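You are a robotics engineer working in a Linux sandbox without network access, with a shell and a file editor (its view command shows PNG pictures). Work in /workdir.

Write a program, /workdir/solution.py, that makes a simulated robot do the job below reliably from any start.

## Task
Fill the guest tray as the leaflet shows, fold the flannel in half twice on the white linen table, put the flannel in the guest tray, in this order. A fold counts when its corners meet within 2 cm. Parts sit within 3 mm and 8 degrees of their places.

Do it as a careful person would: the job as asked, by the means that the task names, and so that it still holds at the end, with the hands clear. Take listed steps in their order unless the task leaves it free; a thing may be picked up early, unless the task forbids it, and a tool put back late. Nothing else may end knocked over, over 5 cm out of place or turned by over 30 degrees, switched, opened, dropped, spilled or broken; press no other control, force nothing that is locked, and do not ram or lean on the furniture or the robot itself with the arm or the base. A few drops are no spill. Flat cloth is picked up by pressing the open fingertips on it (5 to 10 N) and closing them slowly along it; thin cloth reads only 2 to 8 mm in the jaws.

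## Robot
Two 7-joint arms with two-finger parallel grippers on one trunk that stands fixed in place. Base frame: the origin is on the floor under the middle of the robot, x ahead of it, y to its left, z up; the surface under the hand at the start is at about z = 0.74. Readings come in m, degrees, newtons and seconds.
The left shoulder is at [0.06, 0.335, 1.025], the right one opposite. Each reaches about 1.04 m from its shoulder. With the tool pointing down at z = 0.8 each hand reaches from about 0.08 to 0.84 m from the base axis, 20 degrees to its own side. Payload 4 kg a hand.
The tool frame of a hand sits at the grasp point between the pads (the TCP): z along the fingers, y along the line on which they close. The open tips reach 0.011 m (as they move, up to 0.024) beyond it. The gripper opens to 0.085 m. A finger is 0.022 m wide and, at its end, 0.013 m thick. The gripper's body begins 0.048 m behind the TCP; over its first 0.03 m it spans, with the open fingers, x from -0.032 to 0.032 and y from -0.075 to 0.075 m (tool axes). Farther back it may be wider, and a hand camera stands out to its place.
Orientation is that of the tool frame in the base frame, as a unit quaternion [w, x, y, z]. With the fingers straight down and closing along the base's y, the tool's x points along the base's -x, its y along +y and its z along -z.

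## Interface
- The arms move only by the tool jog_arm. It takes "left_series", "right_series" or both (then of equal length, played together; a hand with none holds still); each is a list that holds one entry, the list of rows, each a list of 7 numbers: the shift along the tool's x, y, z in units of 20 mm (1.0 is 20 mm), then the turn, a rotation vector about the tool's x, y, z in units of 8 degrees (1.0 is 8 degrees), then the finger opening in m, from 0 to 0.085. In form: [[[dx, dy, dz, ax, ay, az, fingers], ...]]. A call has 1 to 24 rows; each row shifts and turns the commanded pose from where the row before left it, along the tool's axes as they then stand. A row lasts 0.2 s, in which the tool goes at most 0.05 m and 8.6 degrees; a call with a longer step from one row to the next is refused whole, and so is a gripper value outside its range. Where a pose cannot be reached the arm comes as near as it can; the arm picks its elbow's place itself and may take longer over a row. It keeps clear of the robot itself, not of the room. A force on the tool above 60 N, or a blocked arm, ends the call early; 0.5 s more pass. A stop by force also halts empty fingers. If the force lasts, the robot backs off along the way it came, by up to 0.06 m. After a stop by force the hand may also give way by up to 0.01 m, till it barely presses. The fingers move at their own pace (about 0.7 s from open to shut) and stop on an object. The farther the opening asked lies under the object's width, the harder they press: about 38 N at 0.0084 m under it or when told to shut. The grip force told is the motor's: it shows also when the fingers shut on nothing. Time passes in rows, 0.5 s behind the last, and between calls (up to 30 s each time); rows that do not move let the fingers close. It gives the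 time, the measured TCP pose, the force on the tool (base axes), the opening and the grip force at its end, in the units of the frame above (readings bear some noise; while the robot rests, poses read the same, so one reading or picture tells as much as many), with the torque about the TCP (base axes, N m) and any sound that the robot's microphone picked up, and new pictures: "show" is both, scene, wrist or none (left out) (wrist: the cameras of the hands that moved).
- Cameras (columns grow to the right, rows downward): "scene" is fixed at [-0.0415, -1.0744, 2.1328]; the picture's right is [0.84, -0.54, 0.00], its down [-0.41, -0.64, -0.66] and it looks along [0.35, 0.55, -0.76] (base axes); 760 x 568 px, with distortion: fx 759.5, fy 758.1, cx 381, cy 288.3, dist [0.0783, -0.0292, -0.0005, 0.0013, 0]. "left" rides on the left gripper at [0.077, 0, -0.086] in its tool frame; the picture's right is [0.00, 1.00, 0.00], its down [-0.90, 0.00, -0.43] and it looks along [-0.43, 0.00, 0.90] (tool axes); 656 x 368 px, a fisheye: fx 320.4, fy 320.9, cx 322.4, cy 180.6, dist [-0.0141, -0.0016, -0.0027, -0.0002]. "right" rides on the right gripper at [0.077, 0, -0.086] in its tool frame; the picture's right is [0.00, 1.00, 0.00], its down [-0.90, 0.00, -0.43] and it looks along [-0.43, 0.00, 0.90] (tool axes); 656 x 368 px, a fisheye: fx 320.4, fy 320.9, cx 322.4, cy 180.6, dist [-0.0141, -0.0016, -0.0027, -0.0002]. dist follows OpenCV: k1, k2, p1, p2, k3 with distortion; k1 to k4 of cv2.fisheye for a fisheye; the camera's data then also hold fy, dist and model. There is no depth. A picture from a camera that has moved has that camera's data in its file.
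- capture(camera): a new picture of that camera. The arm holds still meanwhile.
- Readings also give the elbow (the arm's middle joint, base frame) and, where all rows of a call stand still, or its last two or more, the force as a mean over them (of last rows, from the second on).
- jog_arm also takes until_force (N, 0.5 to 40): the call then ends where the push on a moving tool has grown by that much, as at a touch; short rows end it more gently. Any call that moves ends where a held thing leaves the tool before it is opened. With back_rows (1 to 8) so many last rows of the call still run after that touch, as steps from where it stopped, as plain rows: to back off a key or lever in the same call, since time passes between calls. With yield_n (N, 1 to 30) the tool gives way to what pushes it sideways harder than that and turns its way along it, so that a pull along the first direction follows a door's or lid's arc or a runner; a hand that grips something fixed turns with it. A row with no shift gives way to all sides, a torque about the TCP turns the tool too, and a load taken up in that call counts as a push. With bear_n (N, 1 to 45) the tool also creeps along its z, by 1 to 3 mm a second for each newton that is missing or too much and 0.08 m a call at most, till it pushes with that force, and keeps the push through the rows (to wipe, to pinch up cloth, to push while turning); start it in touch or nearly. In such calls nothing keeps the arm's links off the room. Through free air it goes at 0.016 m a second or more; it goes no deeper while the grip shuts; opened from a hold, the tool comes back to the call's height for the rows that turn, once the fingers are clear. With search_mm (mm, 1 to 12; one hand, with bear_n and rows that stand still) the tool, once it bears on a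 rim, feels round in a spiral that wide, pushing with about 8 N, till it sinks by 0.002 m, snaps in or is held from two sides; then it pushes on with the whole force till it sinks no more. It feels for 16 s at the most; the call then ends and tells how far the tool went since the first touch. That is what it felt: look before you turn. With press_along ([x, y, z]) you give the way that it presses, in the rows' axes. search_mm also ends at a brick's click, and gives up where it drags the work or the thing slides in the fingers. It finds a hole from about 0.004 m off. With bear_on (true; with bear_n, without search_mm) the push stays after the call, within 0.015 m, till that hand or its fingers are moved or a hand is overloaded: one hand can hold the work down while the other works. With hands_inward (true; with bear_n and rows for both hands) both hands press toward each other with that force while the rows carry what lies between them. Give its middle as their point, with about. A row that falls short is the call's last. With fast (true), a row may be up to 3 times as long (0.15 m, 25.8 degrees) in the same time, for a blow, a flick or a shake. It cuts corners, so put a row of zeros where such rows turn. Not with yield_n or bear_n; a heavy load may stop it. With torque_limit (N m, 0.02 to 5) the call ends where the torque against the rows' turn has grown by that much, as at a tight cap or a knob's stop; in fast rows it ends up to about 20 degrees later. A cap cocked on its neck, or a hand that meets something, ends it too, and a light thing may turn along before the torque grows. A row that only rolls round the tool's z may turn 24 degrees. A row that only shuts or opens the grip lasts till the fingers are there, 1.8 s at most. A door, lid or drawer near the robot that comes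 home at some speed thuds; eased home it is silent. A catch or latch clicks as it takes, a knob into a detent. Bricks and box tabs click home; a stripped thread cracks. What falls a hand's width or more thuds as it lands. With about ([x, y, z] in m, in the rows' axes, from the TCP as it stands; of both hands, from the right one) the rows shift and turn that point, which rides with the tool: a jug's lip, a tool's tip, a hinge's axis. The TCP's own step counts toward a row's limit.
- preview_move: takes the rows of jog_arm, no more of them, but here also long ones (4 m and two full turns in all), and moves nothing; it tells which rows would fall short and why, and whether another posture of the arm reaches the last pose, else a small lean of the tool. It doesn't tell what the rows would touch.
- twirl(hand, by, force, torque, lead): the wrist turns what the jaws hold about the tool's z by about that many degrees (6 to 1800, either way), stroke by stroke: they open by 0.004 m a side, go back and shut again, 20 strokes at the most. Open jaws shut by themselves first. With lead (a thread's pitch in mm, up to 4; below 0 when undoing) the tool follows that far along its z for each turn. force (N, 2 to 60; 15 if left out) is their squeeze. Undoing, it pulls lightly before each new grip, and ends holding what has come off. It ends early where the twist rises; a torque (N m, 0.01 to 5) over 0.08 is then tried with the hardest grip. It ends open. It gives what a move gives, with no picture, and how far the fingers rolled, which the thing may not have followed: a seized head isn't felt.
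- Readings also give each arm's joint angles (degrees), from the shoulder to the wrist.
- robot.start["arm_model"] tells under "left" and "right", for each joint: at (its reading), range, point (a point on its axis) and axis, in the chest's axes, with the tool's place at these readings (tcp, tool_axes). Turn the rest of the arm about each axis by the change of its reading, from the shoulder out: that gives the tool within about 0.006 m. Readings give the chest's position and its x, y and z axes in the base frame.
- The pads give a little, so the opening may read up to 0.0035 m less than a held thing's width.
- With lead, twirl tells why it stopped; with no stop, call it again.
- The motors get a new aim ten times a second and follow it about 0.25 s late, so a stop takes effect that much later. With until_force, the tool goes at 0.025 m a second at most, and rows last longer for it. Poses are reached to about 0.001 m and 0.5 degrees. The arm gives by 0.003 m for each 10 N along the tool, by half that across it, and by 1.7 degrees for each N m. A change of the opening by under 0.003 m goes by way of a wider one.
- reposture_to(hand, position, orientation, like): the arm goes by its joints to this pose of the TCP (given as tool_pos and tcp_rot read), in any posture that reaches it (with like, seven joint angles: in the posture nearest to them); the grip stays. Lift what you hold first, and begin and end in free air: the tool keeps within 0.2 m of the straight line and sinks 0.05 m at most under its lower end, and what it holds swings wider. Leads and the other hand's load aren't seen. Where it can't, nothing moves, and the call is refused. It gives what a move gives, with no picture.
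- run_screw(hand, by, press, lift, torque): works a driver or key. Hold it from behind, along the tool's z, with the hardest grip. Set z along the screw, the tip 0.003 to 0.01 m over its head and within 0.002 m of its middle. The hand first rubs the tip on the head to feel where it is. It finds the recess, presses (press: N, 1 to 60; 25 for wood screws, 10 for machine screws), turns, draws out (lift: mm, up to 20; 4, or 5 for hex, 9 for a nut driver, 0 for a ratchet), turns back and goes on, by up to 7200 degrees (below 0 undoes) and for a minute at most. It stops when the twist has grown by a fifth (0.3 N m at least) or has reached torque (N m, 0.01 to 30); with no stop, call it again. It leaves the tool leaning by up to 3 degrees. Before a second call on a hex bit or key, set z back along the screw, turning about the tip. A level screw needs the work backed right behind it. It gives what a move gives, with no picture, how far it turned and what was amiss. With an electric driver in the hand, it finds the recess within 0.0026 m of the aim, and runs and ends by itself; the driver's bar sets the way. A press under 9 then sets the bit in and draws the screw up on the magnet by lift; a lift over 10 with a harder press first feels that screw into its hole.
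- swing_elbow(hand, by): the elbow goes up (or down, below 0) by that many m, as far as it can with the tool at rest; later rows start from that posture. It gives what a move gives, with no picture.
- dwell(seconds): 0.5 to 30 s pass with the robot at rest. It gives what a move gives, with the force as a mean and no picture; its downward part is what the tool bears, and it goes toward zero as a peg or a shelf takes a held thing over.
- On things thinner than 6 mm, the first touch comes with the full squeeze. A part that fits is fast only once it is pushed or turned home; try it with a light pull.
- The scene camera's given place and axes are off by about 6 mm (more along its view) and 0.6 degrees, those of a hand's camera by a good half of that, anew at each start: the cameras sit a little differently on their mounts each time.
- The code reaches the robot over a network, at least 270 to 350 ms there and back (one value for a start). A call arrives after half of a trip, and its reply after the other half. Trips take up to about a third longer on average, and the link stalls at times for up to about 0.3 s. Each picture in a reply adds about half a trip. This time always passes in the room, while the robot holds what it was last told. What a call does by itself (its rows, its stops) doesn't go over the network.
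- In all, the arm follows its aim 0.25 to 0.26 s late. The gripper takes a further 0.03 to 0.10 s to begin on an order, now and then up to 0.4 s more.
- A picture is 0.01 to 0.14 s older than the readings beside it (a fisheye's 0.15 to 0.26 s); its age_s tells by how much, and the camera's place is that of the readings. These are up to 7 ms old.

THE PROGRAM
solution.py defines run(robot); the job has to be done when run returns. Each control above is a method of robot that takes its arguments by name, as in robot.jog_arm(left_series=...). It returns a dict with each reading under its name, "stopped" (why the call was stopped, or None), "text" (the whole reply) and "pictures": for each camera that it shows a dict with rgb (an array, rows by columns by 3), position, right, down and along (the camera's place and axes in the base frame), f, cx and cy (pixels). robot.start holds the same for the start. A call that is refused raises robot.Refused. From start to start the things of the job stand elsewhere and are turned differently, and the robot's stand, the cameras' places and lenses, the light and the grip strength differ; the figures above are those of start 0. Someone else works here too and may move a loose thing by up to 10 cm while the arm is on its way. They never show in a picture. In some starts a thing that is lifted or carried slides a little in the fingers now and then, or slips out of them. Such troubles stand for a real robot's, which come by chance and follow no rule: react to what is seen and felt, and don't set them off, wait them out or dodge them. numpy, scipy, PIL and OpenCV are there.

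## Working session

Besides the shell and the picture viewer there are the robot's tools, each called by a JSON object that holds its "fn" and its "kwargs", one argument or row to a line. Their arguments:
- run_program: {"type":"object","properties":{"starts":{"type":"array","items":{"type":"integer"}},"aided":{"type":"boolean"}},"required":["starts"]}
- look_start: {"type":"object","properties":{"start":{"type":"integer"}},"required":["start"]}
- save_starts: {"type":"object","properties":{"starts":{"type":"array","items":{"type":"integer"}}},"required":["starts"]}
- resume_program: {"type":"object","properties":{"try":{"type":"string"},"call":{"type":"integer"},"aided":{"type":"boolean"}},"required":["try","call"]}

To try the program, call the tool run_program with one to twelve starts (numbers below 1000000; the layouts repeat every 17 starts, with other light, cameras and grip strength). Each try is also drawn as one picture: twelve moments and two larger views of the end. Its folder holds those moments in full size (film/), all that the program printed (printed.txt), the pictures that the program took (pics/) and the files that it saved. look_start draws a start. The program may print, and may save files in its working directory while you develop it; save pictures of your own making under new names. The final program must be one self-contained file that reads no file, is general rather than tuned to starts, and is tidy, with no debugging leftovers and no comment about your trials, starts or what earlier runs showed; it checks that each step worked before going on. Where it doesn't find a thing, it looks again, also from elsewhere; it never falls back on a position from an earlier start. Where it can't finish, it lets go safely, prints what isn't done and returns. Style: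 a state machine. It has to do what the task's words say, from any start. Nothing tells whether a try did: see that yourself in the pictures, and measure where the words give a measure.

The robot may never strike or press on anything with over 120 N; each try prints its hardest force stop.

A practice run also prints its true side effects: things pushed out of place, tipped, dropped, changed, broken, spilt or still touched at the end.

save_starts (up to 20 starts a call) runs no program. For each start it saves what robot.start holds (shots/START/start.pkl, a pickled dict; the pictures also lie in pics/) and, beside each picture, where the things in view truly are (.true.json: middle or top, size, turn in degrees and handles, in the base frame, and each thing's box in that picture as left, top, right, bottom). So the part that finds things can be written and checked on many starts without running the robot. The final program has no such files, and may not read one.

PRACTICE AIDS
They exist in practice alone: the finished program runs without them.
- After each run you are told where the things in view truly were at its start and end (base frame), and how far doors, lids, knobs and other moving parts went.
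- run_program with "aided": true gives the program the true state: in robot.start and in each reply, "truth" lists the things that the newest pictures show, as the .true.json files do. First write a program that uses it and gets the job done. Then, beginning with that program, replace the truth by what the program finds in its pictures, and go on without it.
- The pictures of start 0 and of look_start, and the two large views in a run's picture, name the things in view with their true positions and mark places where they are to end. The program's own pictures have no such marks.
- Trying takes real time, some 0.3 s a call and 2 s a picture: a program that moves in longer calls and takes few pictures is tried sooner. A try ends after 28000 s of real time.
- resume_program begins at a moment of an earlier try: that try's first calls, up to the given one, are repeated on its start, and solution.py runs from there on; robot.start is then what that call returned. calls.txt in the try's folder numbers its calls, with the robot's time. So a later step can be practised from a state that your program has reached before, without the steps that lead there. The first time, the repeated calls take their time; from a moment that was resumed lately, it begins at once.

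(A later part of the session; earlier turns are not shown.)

{"fn": "run_program", "kwargs": {
  "starts": [170,171,172,173,174,176,177,179,183,184,185,186],
  "aided": true
}}

```text
start 170: the program ran to its end; ended at 933 s after 298 calls; force stops 0; side effects: none; picture: runs/059_start170/film.png
truly, at the start (base frame, m): guest tray middle [0.603, -0.04, 0.754], turned -72.0 degrees; guest soap dish middle [0.427, -0.256, 0.753], turned -95.0 degrees; guest soap middle [0.385, -0.364, 0.751], turned -47.0 degrees; rinsing tumbler middle [0.707, -0.283, 0.783], turned -47.0 degrees; cotton pad jar middle [0.825, -0.258, 0.763], turned 97.0 degrees; jar lid middle [0.529, -0.511, 0.755], turned -13.0 degrees; small shampoo bottle middle [0.563, -0.402, 0.78], turned -155.0 degrees; small conditioner bottle middle [0.698, -0.464, 0.78], turned 71.0 degrees; small lotion bottle middle [0.456, -0.4, 0.78], turned 4.0 degrees; flannel middle [0.632, 0.219, 0.758]; white linen table top [0.685, 0.05, 0.74], turned 90.0 degrees; guest tray top [0.527, -0.066, 0.746], turned -72.0 degrees
truly, at the end (base frame, m): guest tray middle [0.604, -0.04, 0.754], turned -71.0 degrees; guest soap dish middle [0.637, 0.014, 0.759], turned 109.0 degrees; guest soap middle [0.637, 0.015, 0.771], turned -72.0 degrees; rinsing tumbler middle [0.666, -0.075, 0.789], turned -48.0 degrees; cotton pad jar middle [0.749, -0.055, 0.769], turned 146.0 degrees; jar lid middle [0.749, -0.055, 0.799], turned 5.0 degrees; small shampoo bottle middle [0.724, 0.075, 0.786], turned -136.0 degrees; small conditioner bottle middle [0.696, 0.029, 0.786], turned 90.0 degrees; small lotion bottle middle [0.745, 0.01, 0.786], turned 12.0 degrees; flannel middle [0.531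, -0.076, 0.76]; white linen table top [0.685, 0.05, 0.74], turned 90.0 degrees; guest tray top [0.527, -0.065, 0.746], turned -71.0 degrees
UNFOLD: the fingers did not catch the flannel
The job is done.

start 171: the program ran to its end; ended at 1104 s after 352 calls; force stops 0; side effects: none; picture: runs/059_start171/film.png
truly, at the start (base frame, m): guest tray middle [0.607, 0.128, 0.754], turned -81.0 degrees; guest soap dish middle [0.517, -0.07, 0.753], turned 154.0 degrees; guest soap middle [0.52, -0.331, 0.751], turned -117.0 degrees; rinsing tumbler middle [0.66, -0.31, 0.783], turned 76.0 degrees; cotton pad jar middle [0.528, -0.198, 0.763], turned 12.0 degrees; jar lid middle [0.648, -0.223, 0.755], turned 53.0 degrees; small shampoo bottle middle [0.419, -0.179, 0.78], turned -32.0 degrees; small conditioner bottle middle [0.707, -0.044, 0.78], turned 101.0 degrees; small lotion bottle middle [0.422, -0.106, 0.78], turned -143.0 degrees; flannel middle [0.642, 0.397, 0.756]; white linen table top [0.735, 0.15, 0.74], turned 90.0 degrees; guest tray top [0.527, 0.116, 0.746], turned -81.0 degrees
truly, at the end (base frame, m): guest tray middle [0.608, 0.129, 0.754], turned -81.0 degrees; guest soap dish middle [0.65, 0.175, 0.759], turned -81.0 degrees; guest soap middle [0.646, 0.176, 0.771], turned -81.0 degrees; rinsing tumbler middle [0.664, 0.084, 0.789], turned 74.0 degrees; cotton pad jar middle [0.748, 0.088, 0.769], turned 31.0 degrees; jar lid middle [0.747, 0.088, 0.799], turned 92.0 degrees; small shampoo bottle middle [0.746, 0.221, 0.786], turned -62.0 degrees; small conditioner bottle middle [0.71, 0.18, 0.786], turned 100.0 degrees; small lotion bottle middle [0.756, 0.153, 0.786], turned -164.0 degrees; flannel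 middle [0.642, 0.397, 0.756]; white linen table top [0.735, 0.15, 0.74], turned 90.0 degrees; guest tray top [0.528, 0.116, 0.746], turned -81.0 degrees
PICK: the fingers met something on the way to the soap
PICK: the fingers met something on the way to the soap
PICK: the soap is not where it was
PLACE: the tray is not where it was
PICK: the fingers met something on the way to the soap
PICK: the fingers met something on the way to the soap
Not done: the soap is not in its place; the flannel is not folded twice; the flannel is not in the tray

start 172: the program ran to its end; ended at 1625 s after 564 calls; force stops 0; side effects: none; picture: runs/059_start172/film.png
truly, at the start (base frame, m): guest tray middle [0.564, -0.002, 0.754], turned 85.0 degrees; guest soap dish middle [0.614, -0.218, 0.753], turned 42.0 degrees; guest soap middle [0.561, -0.343, 0.751], turned 40.0 degrees; rinsing tumbler middle [0.478, -0.193, 0.783], turned -141.0 degrees; cotton pad jar middle [0.439, -0.388, 0.763], turned -78.0 degrees; jar lid middle [0.643, -0.324, 0.755], turned -17.0 degrees; small shampoo bottle middle [0.715, -0.203, 0.78], turned -87.0 degrees; small conditioner bottle middle [0.463, -0.317, 0.78], turned -45.0 degrees; small lotion bottle middle [0.772, -0.249, 0.78], turned -142.0 degrees; flannel middle [0.557, 0.397, 0.754]; white linen table top [0.685, 0.15, 0.74], turned 90.0 degrees; guest tray top [0.645, -0.008, 0.746], turned 85.0 degrees; guest tray leaflet middle [0.892, 0.073, 0.873], turned -90.0 degrees
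truly, at the end (base frame, m): guest tray middle [0.565, -0.001, 0.754], turned 85.0 degrees; guest soap dish middle [0.513, -0.037, 0.759], turned 86.0 degrees; guest soap middle [0.512, -0.036, 0.771], turned 86.0 degrees; rinsing tumbler middle [0.521, 0.055, 0.789], turned -136.0 degrees; cotton pad jar middle [0.438, 0.071, 0.769], turned -84.0 degrees; jar lid middle [0.439, 0.071, 0.799], turned -1.0 degrees; small shampoo bottle middle [0.409, -0.06, 0.786], turned -82.0 degrees; small conditioner bottle middle [0.455, -0.028, 0.786], turned -38.0 degrees; small lotion bottle middle [0.414, 0.008, 0.786], turned -147.0 degrees; flannel middle [0.649, 0.0, 0.759]; guest tray top [0.646, -0.008, 0.746], turned 85.0 degrees
PICK: the fingers met something on the way to the soap
PICK: the fingers met something on the way to the soap
The job is done.

start 173: the program ran to its end; ended at 1201 s after 368 calls; force stops 0; side effects: none; picture: runs/059_start173/film.png
truly, at the start (base frame, m): guest tray middle [0.59, 0.012, 0.754], turned -111.0 degrees; guest soap dish middle [0.478, -0.322, 0.753], turned -70.0 degrees; guest soap middle [0.437, -0.191, 0.751], turned 3.0 degrees; rinsing tumbler middle [0.612, -0.239, 0.783], turned 103.0 degrees; cotton pad jar middle [0.374, -0.264, 0.763], turned -107.0 degrees; jar lid middle [0.667, -0.336, 0.755], turned 117.0 degrees; small shampoo bottle middle [0.59, -0.322, 0.78], turned -176.0 degrees; small conditioner bottle middle [0.685, -0.255, 0.78], turned 40.0 degrees; small lotion bottle middle [0.731, -0.402, 0.78], turned -11.0 degrees; flannel middle [0.492, 0.261, 0.759]; white linen table top [0.685, 0.1, 0.74], turned 90.0 degrees; guest tray top [0.515, 0.041, 0.746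], turned -111.0 degrees
truly, at the end (base frame, m): guest tray middle [0.59, 0.012, 0.754], turned -111.0 degrees; guest soap dish middle [0.65, 0.032, 0.759], turned 69.0 degrees; guest soap middle [0.651, 0.034, 0.771], turned 68.0 degrees; rinsing tumbler middle [0.618, -0.054, 0.789], turned 101.0 degrees; cotton pad jar middle [0.692, -0.093, 0.769], turned -148.0 degrees; jar lid middle [0.691, -0.093, 0.799], turned 127.0 degrees; small shampoo bottle middle [0.756, 0.024, 0.786], turned -178.0 degrees; small conditioner bottle middle [0.705, 0.007, 0.786], turned 38.0 degrees; small lotion bottle middle [0.731, -0.041, 0.786], turned -12.0 degrees; flannel middle [0.521, 0.054, 0.758]; white linen table top [0.685, 0.1, 0.74], turned 90.0 degrees; guest tray top [0.515, 0.041, 0.746], turned -111.0 degrees
The job is done.

start 174: the program ran to its end; ended at 897 s after 309 calls; force stops 0; side effects: none; picture: runs/059_start174/film.png
truly, at the start (base frame, m): guest tray middle [0.714, -0.116, 0.754], turned -78.0 degrees; guest soap dish middle [0.639, -0.347, 0.753], turned -90.0 degrees; guest soap middle [0.591, -0.477, 0.751], turned 9.0 degrees; rinsing tumbler middle [0.775, -0.464, 0.783], turned 20.0 degrees; cotton pad jar middle [0.554, -0.359, 0.763], turned 18.0 degrees; jar lid middle [0.79, -0.34, 0.755], turned -149.0 degrees; small shampoo bottle middle [0.48, -0.493, 0.78], turned 140.0 degrees; small conditioner bottle middle [0.686, -0.477, 0.78], turned 81.0 degrees; small lotion bottle middle [0.619, -0.568, 0.78], turned 48.0 degrees; flannel middle [0.611, 0.119, 0.755]; white linen table top [0.785, -0.05, 0.74], turned 90.0 degrees; guest tray top [0.635, -0.133, 0.746], turned -78.0 degrees
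truly, at the end (base frame, m): guest tray middle [0.714, -0.116, 0.754], turned -78.0 degrees; guest soap dish middle [0.753, -0.067, 0.759], turned -78.0 degrees; guest soap middle [0.752, -0.066, 0.771], turned 101.0 degrees; rinsing tumbler middle [0.772, -0.158, 0.789], turned 22.0 degrees; cotton pad jar middle [0.857, -0.148, 0.769], turned 0.0 degrees; jar lid middle [0.857, -0.148, 0.799], turned -147.0 degrees; small shampoo bottle middle [0.847, -0.016, 0.786], turned 137.0 degrees; small conditioner bottle middle [0.812, -0.058, 0.786], turned 92.0 degrees; small lotion bottle middle [0.86, -0.083, 0.786], turned 80.0 degrees; flannel middle [0.632, -0.144, 0.758]; white linen table top [0.785, -0.05, 0.74], turned 90.0 degrees; guest tray top [0.635, -0.133, 0.746], turned -78.0 degrees
SPREAD: reposture_to was refused: it found no way there; nothing moved
SPREAD: reposture_to was refused: it found no way there; nothing moved
The job is done.

start 176: the program ran to its end; ended at 1008 s after 306 calls; force stops 0; side effects: none; picture: runs/059_start176/film.png
truly, at the start (base frame, m): guest tray middle [0.642, 0.013, 0.754], turned 64.0 degrees; guest soap dish middle [0.459, -0.218, 0.753], turned -20.0 degrees; guest soap middle [0.437, -0.306, 0.751], turned -32.0 degrees; rinsing tumbler middle [0.636, -0.408, 0.783], turned -144.0 degrees; cotton pad jar middle [0.551, -0.476, 0.763], turned 169.0 degrees; jar lid middle [0.734, -0.233, 0.755], turned 88.0 degrees; small shampoo bottle middle [0.51, -0.402, 0.78], turned 161.0 degrees; small conditioner bottle middle [0.801, -0.392, 0.78], turned 117.0 degrees; small lotion bottle middle [0.569, -0.191, 0.78], turned 113.0 degrees; flannel middle [0.611, 0.334, 0.755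]; white linen table top [0.735, 0.1, 0.74], turned 90.0 degrees; guest tray top [0.715, -0.022, 0.746], turned 64.0 degrees
truly, at the end (base frame, m): guest tray middle [0.642, 0.013, 0.754], turned 64.0 degrees; guest soap dish middle [0.582, -0.001, 0.759], turned 64.0 degrees; guest soap middle [0.582, -0.001, 0.771], turned 64.0 degrees; rinsing tumbler middle [0.622, 0.082, 0.789], turned -130.0 degrees; cotton pad jar middle [0.549, 0.126, 0.769], turned -177.0 degrees; jar lid middle [0.548, 0.126, 0.799], turned 93.0 degrees; small shampoo bottle middle [0.477, 0.015, 0.786], turned 175.0 degrees; small conditioner bottle middle [0.53, 0.027, 0.786], turned 179.0 degrees; small lotion bottle middle [0.506, 0.077, 0.786], turned 97.0 degrees; flannel middle [0.719, -0.005, 0.759]; white linen table top [0.735, 0.1, 0.74], turned 90.0 degrees; guest tray top [0.715, -0.022, 0.746], turned 64.0 degrees
PICK: the fingers did not close on the soap
The job is done.

start 177: the program ran to its end; ended at 1003 s after 328 calls; force stops 0; side effects: none; picture: runs/059_start177/film.png
truly, at the start (base frame, m): guest tray middle [0.564, 0.099, 0.754], turned -89.0 degrees; guest soap dish middle [0.556, -0.196, 0.753], turned -100.0 degrees; guest soap middle [0.447, -0.233, 0.751], turned 111.0 degrees; rinsing tumbler middle [0.531, -0.379, 0.783], turned -83.0 degrees; cotton pad jar middle [0.439, -0.337, 0.763], turned 152.0 degrees; jar lid middle [0.642, -0.127, 0.755], turned 137.0 degrees; small shampoo bottle middle [0.443, -0.427, 0.78], turned -172.0 degrees; small conditioner bottle middle [0.857, -0.301, 0.78], turned 162.0 degrees; small lotion bottle middle [0.415, -0.108, 0.78], turned -39.0 degrees; flannel middle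 [0.541, 0.394, 0.757]; white linen table top [0.685, 0.15, 0.74], turned 90.0 degrees; guest tray top [0.483, 0.098, 0.746], turned -89.0 degrees
truly, at the end (base frame, m): guest tray middle [0.564, 0.1, 0.754], turned -89.0 degrees; guest soap dish middle [0.611, 0.142, 0.759], turned -89.0 degrees; guest soap middle [0.611, 0.144, 0.771], turned 91.0 degrees; rinsing tumbler middle [0.613, 0.048, 0.789], turned -72.0 degrees; cotton pad jar middle [0.698, 0.042, 0.769], turned 174.0 degrees; jar lid middle [0.698, 0.043, 0.799], turned 139.0 degrees; small shampoo bottle middle [0.712, 0.174, 0.786], turned -171.0 degrees; small conditioner bottle middle [0.671, 0.138, 0.786], turned 163.0 degrees; small lotion bottle middle [0.714, 0.106, 0.786], turned -8.0 degrees; flannel middle [0.477, 0.112, 0.76]; white linen table top [0.685, 0.15, 0.74], turned 90.0 degrees; guest tray top [0.483, 0.098, 0.746], turned -89.0 degrees
SPREAD: stopped in row 6 (left hand): the held thing left the tool; the commanded pose is now the measured one
The job is done.

start 179: the program ran to its end; ended at 1344 s after 423 calls; force stops 0; side effects: none; picture: runs/059_start179/film.png
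truly, at the start (base frame, m): guest tray middle [0.563, 0.08, 0.754], turned -109.0 degrees; guest soap dish middle [0.417, -0.155, 0.753], turned -29.0 degrees; guest soap middle [0.649, -0.34, 0.751], turned 111.0 degrees; rinsing tumbler middle [0.567, -0.173, 0.783], turned -116.0 degrees; cotton pad jar middle [0.816, -0.243, 0.763], turned 41.0 degrees; jar lid middle [0.696, -0.204, 0.755], turned 172.0 degrees; small shampoo bottle middle [0.588, -0.357, 0.78], turned 9.0 degrees; small conditioner bottle middle [0.506, -0.325, 0.78], turned 112.0 degrees; small lotion bottle middle [0.412, -0.25, 0.78], turned 104.0 degrees; flannel middle [0.612, 0.394, 0.756]; white linen table top [0.685, 0.15, 0.74], turned 90.0 degrees; guest tray top [0.486, 0.107, 0.746], turned -109.0 degrees
truly, at the end (base frame, m): guest tray middle [0.563, 0.08, 0.754], turned -109.0 degrees; guest soap dish middle [0.622, 0.101, 0.759], turned 70.0 degrees; guest soap middle [0.622, 0.102, 0.771], turned 71.0 degrees; rinsing tumbler middle [0.592, 0.015, 0.789], turned -115.0 degrees; cotton pad jar middle [0.668, -0.021, 0.769], turned 61.0 degrees; jar lid middle [0.668, -0.021, 0.799], turned 168.0 degrees; small shampoo bottle middle [0.728, 0.096, 0.786], turned 15.0 degrees; small conditioner bottle middle [0.678, 0.078, 0.786], turned 143.0 degrees; small lotion bottle middle [0.705, 0.033, 0.786], turned 65.0 degrees; flannel middle [0.49, 0.119, 0.759]; white linen table top [0.685, 0.15, 0.74], turned 90.0 degrees; guest tray top [0.487, 0.107, 0.746], turned -109.0 degrees
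PLACE: stopped in row 7 (right hand): the held thing left the tool; the commanded pose is now the measured one
The job is done.

start 183: the program ran to its end; ended at 1169 s after 395 calls; force stops 0; side effects: none; picture: runs/059_start183/film.png
truly, at the start (base frame, m): guest tray middle [0.595, 0.039, 0.754], turned -84.0 degrees; guest soap dish middle [0.552, -0.154, 0.753], turned 25.0 degrees; guest soap middle [0.481, -0.246, 0.751], turned 5.0 degrees; rinsing tumbler middle [0.667, -0.292, 0.783], turned 176.0 degrees; cotton pad jar middle [0.803, -0.337, 0.763], turned 59.0 degrees; jar lid middle [0.664, -0.151, 0.755], turned 85.0 degrees; small shampoo bottle middle [0.439, -0.484, 0.78], turned 57.0 degrees; small conditioner bottle middle [0.606, -0.287, 0.78], turned 85.0 degrees; small lotion bottle middle [0.549, -0.437, 0.78], turned 151.0 degrees; flannel middle [0.57, 0.368, 0.759]; white linen table top [0.685, 0.1, 0.74], turned 90.0 degrees; guest tray top [0.514, 0.03, 0.746], turned -84.0 degrees
truly, at the end (base frame, m): guest tray middle [0.595, 0.04, 0.754], turned -84.0 degrees; guest soap dish middle [0.638, 0.085, 0.759], turned 96.0 degrees; guest soap middle [0.638, 0.085, 0.771], turned 96.0 degrees; rinsing tumbler middle [0.649, -0.007, 0.789], turned 170.0 degrees; cotton pad jar middle [0.733, -0.006, 0.769], turned 38.0 degrees; jar lid middle [0.733, -0.006, 0.799], turned 81.0 degrees; small shampoo bottle middle [0.737, 0.126, 0.786], turned 63.0 degrees; small conditioner bottle middle [0.699, 0.088, 0.786], turned 107.0 degrees; small lotion bottle middle [0.744, 0.058, 0.786], turned 149.0 degrees; flannel middle [0.508, 0.042, 0.76]; white linen table top [0.685, 0.1, 0.74], turned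 90.0 degrees; guest tray top [0.514, 0.031, 0.746], turned -84.0 degrees
PICK: the fingers did not close on the jar
SPREAD: the fingers did not catch the flannel
SPREAD: the fingers did not catch the flannel
SPREAD: the fingers did not catch the flannel
SPREAD: the fingers did not catch the flannel
Not done: the flannel is not in the tray

start 184: the program ran to its end; ended at 1093 s after 352 calls; force stops 0; side effects: none; picture: runs/059_start184/film.png
truly, at the start (base frame, m): guest tray middle [0.588, -0.033, 0.754], turned -90.0 degrees; guest soap dish middle [0.39, -0.198, 0.753], turned -8.0 degrees; guest soap middle [0.428, -0.448, 0.751], turned -154.0 degrees; rinsing tumbler middle [0.63, -0.338, 0.783], turned -85.0 degrees; cotton pad jar middle [0.748, -0.402, 0.763], turned 24.0 degrees; jar lid middle [0.48, -0.204, 0.755], turned -6.0 degrees; small shampoo bottle middle [0.627, -0.259, 0.78], turned 81.0 degrees; small conditioner bottle middle [0.528, -0.364, 0.78], turned 97.0 degrees; small lotion bottle middle [0.412, -0.337, 0.78], turned -82.0 degrees; flannel middle [0.63, 0.277, 0.755]; white linen table top [0.685, 0.05, 0.74], turned 90.0 degrees; guest tray top [0.507, -0.034, 0.746], turned -90.0 degrees
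truly, at the end (base frame, m): guest tray middle [0.588, -0.033, 0.754], turned -90.0 degrees; guest soap dish middle [0.636, 0.008, 0.759], turned 90.0 degrees; guest soap middle [0.635, 0.008, 0.771], turned -90.0 degrees; rinsing tumbler middle [0.638, -0.085, 0.789], turned -84.0 degrees; cotton pad jar middle [0.721, -0.093, 0.769], turned 74.0 degrees; jar lid middle [0.72, -0.094, 0.799], turned -16.0 degrees; small shampoo bottle middle [0.737, 0.039, 0.786], turned 152.0 degrees; small conditioner bottle middle [0.696, 0.004, 0.786], turned 98.0 degrees; small lotion bottle middle [0.737, -0.03, 0.786], turned -92.0 degrees; flannel middle [0.506, -0.04, 0.759]; white linen table top [0.685, 0.05, 0.74], turned 90.0 degrees; guest tray top [0.507, -0.034, 0.746], turned -90.0 degrees
SPREAD: the fingers did not catch the flannel
The job is done.

start 185: the program ran to its end; ended at 1545 s after 502 calls; force stops 0; side effects: none; picture: runs/059_start185/film.png
truly, at the start (base frame, m): guest tray middle [0.699, 0.113, 0.754], turned -93.0 degrees; guest soap dish middle [0.516, -0.235, 0.753], turned 79.0 degrees; guest soap middle [0.505, -0.367, 0.751], turned -49.0 degrees; rinsing tumbler middle [0.843, -0.156, 0.783], turned 173.0 degrees; cotton pad jar middle [0.93, -0.332, 0.763], turned 160.0 degrees; jar lid middle [0.754, -0.075, 0.755], turned 40.0 degrees; small shampoo bottle middle [0.444, -0.261, 0.78], turned -151.0 degrees; small conditioner bottle middle [0.555, -0.13, 0.78], turned 72.0 degrees; small lotion bottle middle [0.74, -0.235, 0.78], turned 146.0 degrees; flannel middle [0.628, 0.363, 0.757]; white linen table top [0.785, 0.15, 0.74], turned 90.0 degrees; guest tray top [0.618, 0.117, 0.746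], turned -93.0 degrees
truly, at the end (base frame, m): guest tray middle [0.699, 0.113, 0.754], turned -93.0 degrees; guest soap dish middle [0.75, 0.151, 0.759], turned 87.0 degrees; guest soap middle [0.749, 0.151, 0.771], turned -92.0 degrees; rinsing tumbler middle [0.745, 0.057, 0.789], turned 171.0 degrees; cotton pad jar middle [0.83, 0.047, 0.769], turned -173.0 degrees; jar lid middle [0.83, 0.046, 0.799], turned 38.0 degrees; small shampoo bottle middle [0.852, 0.177, 0.786], turned -154.0 degrees; small conditioner bottle middle [0.809, 0.144, 0.786], turned 69.0 degrees; small lotion bottle middle [0.85, 0.108, 0.786], turned 153.0 degrees; flannel middle [0.712, -0.267, 0.752]; guest tray top [0.618, 0.117, 0.746], turned -93.0 degrees
PLACE: stopped in row 13 (right hand): the held thing left the tool; the commanded pose is now the measured one
PLACE: stopped in row 1 (right hand): the held thing left the tool; the commanded pose is now the measured one
PLACE: stopped in row 10 (right hand): the held thing left the tool; the commanded pose is now the measured one
SPREAD: the fingers did not catch the flannel
Not done: the flannel is not in the tray

start 186: the program ran to its end; ended at 1377 s after 427 calls; force stops 0; side effects: none; picture: runs/059_start186/film.png
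truly, at the start (base frame, m): guest tray middle [0.535, 0.114, 0.754], turned -101.0 degrees; guest soap dish middle [0.459, -0.232, 0.753], turned -102.0 degrees; guest soap middle [0.698, -0.357, 0.751], turned 136.0 degrees; rinsing tumbler middle [0.502, -0.332, 0.783], turned -87.0 degrees; cotton pad jar middle [0.776, -0.277, 0.763], turned 18.0 degrees; jar lid middle [0.41, -0.4, 0.755], turned 75.0 degrees; small shampoo bottle middle [0.479, -0.427, 0.78], turned -137.0 degrees; small conditioner bottle middle [0.674, -0.202, 0.78], turned 141.0 degrees; small lotion bottle middle [0.527, -0.133, 0.78], turned 55.0 degrees; flannel middle [0.526, 0.382, 0.755]; white linen table top [0.685, 0.15, 0.74], turned 90.0 degrees; guest tray top [0.455, 0.129, 0.746], turned -101.0 degrees
truly, at the end (base frame, m): guest tray middle [0.535, 0.114, 0.754], turned -100.0 degrees; guest soap dish middle [0.59, 0.146, 0.759], turned -101.0 degrees; guest soap middle [0.589, 0.146, 0.771], turned -100.0 degrees; rinsing tumbler middle [0.573, 0.054, 0.789], turned -87.0 degrees; cotton pad jar middle [0.654, 0.031, 0.769], turned 58.0 degrees; jar lid middle [0.653, 0.03, 0.799], turned 75.0 degrees; small shampoo bottle middle [0.695, 0.157, 0.786], turned -137.0 degrees; small conditioner bottle middle [0.648, 0.13, 0.786], turned 132.0 degrees; small lotion bottle middle [0.682, 0.089, 0.786], turned 56.0 degrees; flannel middle [0.458, 0.136, 0.759]; white linen table top [0.685, 0.15, 0.74], turned 90.0 degrees; guest tray top [0.455, 0.129, 0.746], turned -100.0 degrees
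SPREAD: the fingers did not catch the flannel
The job is done.
```

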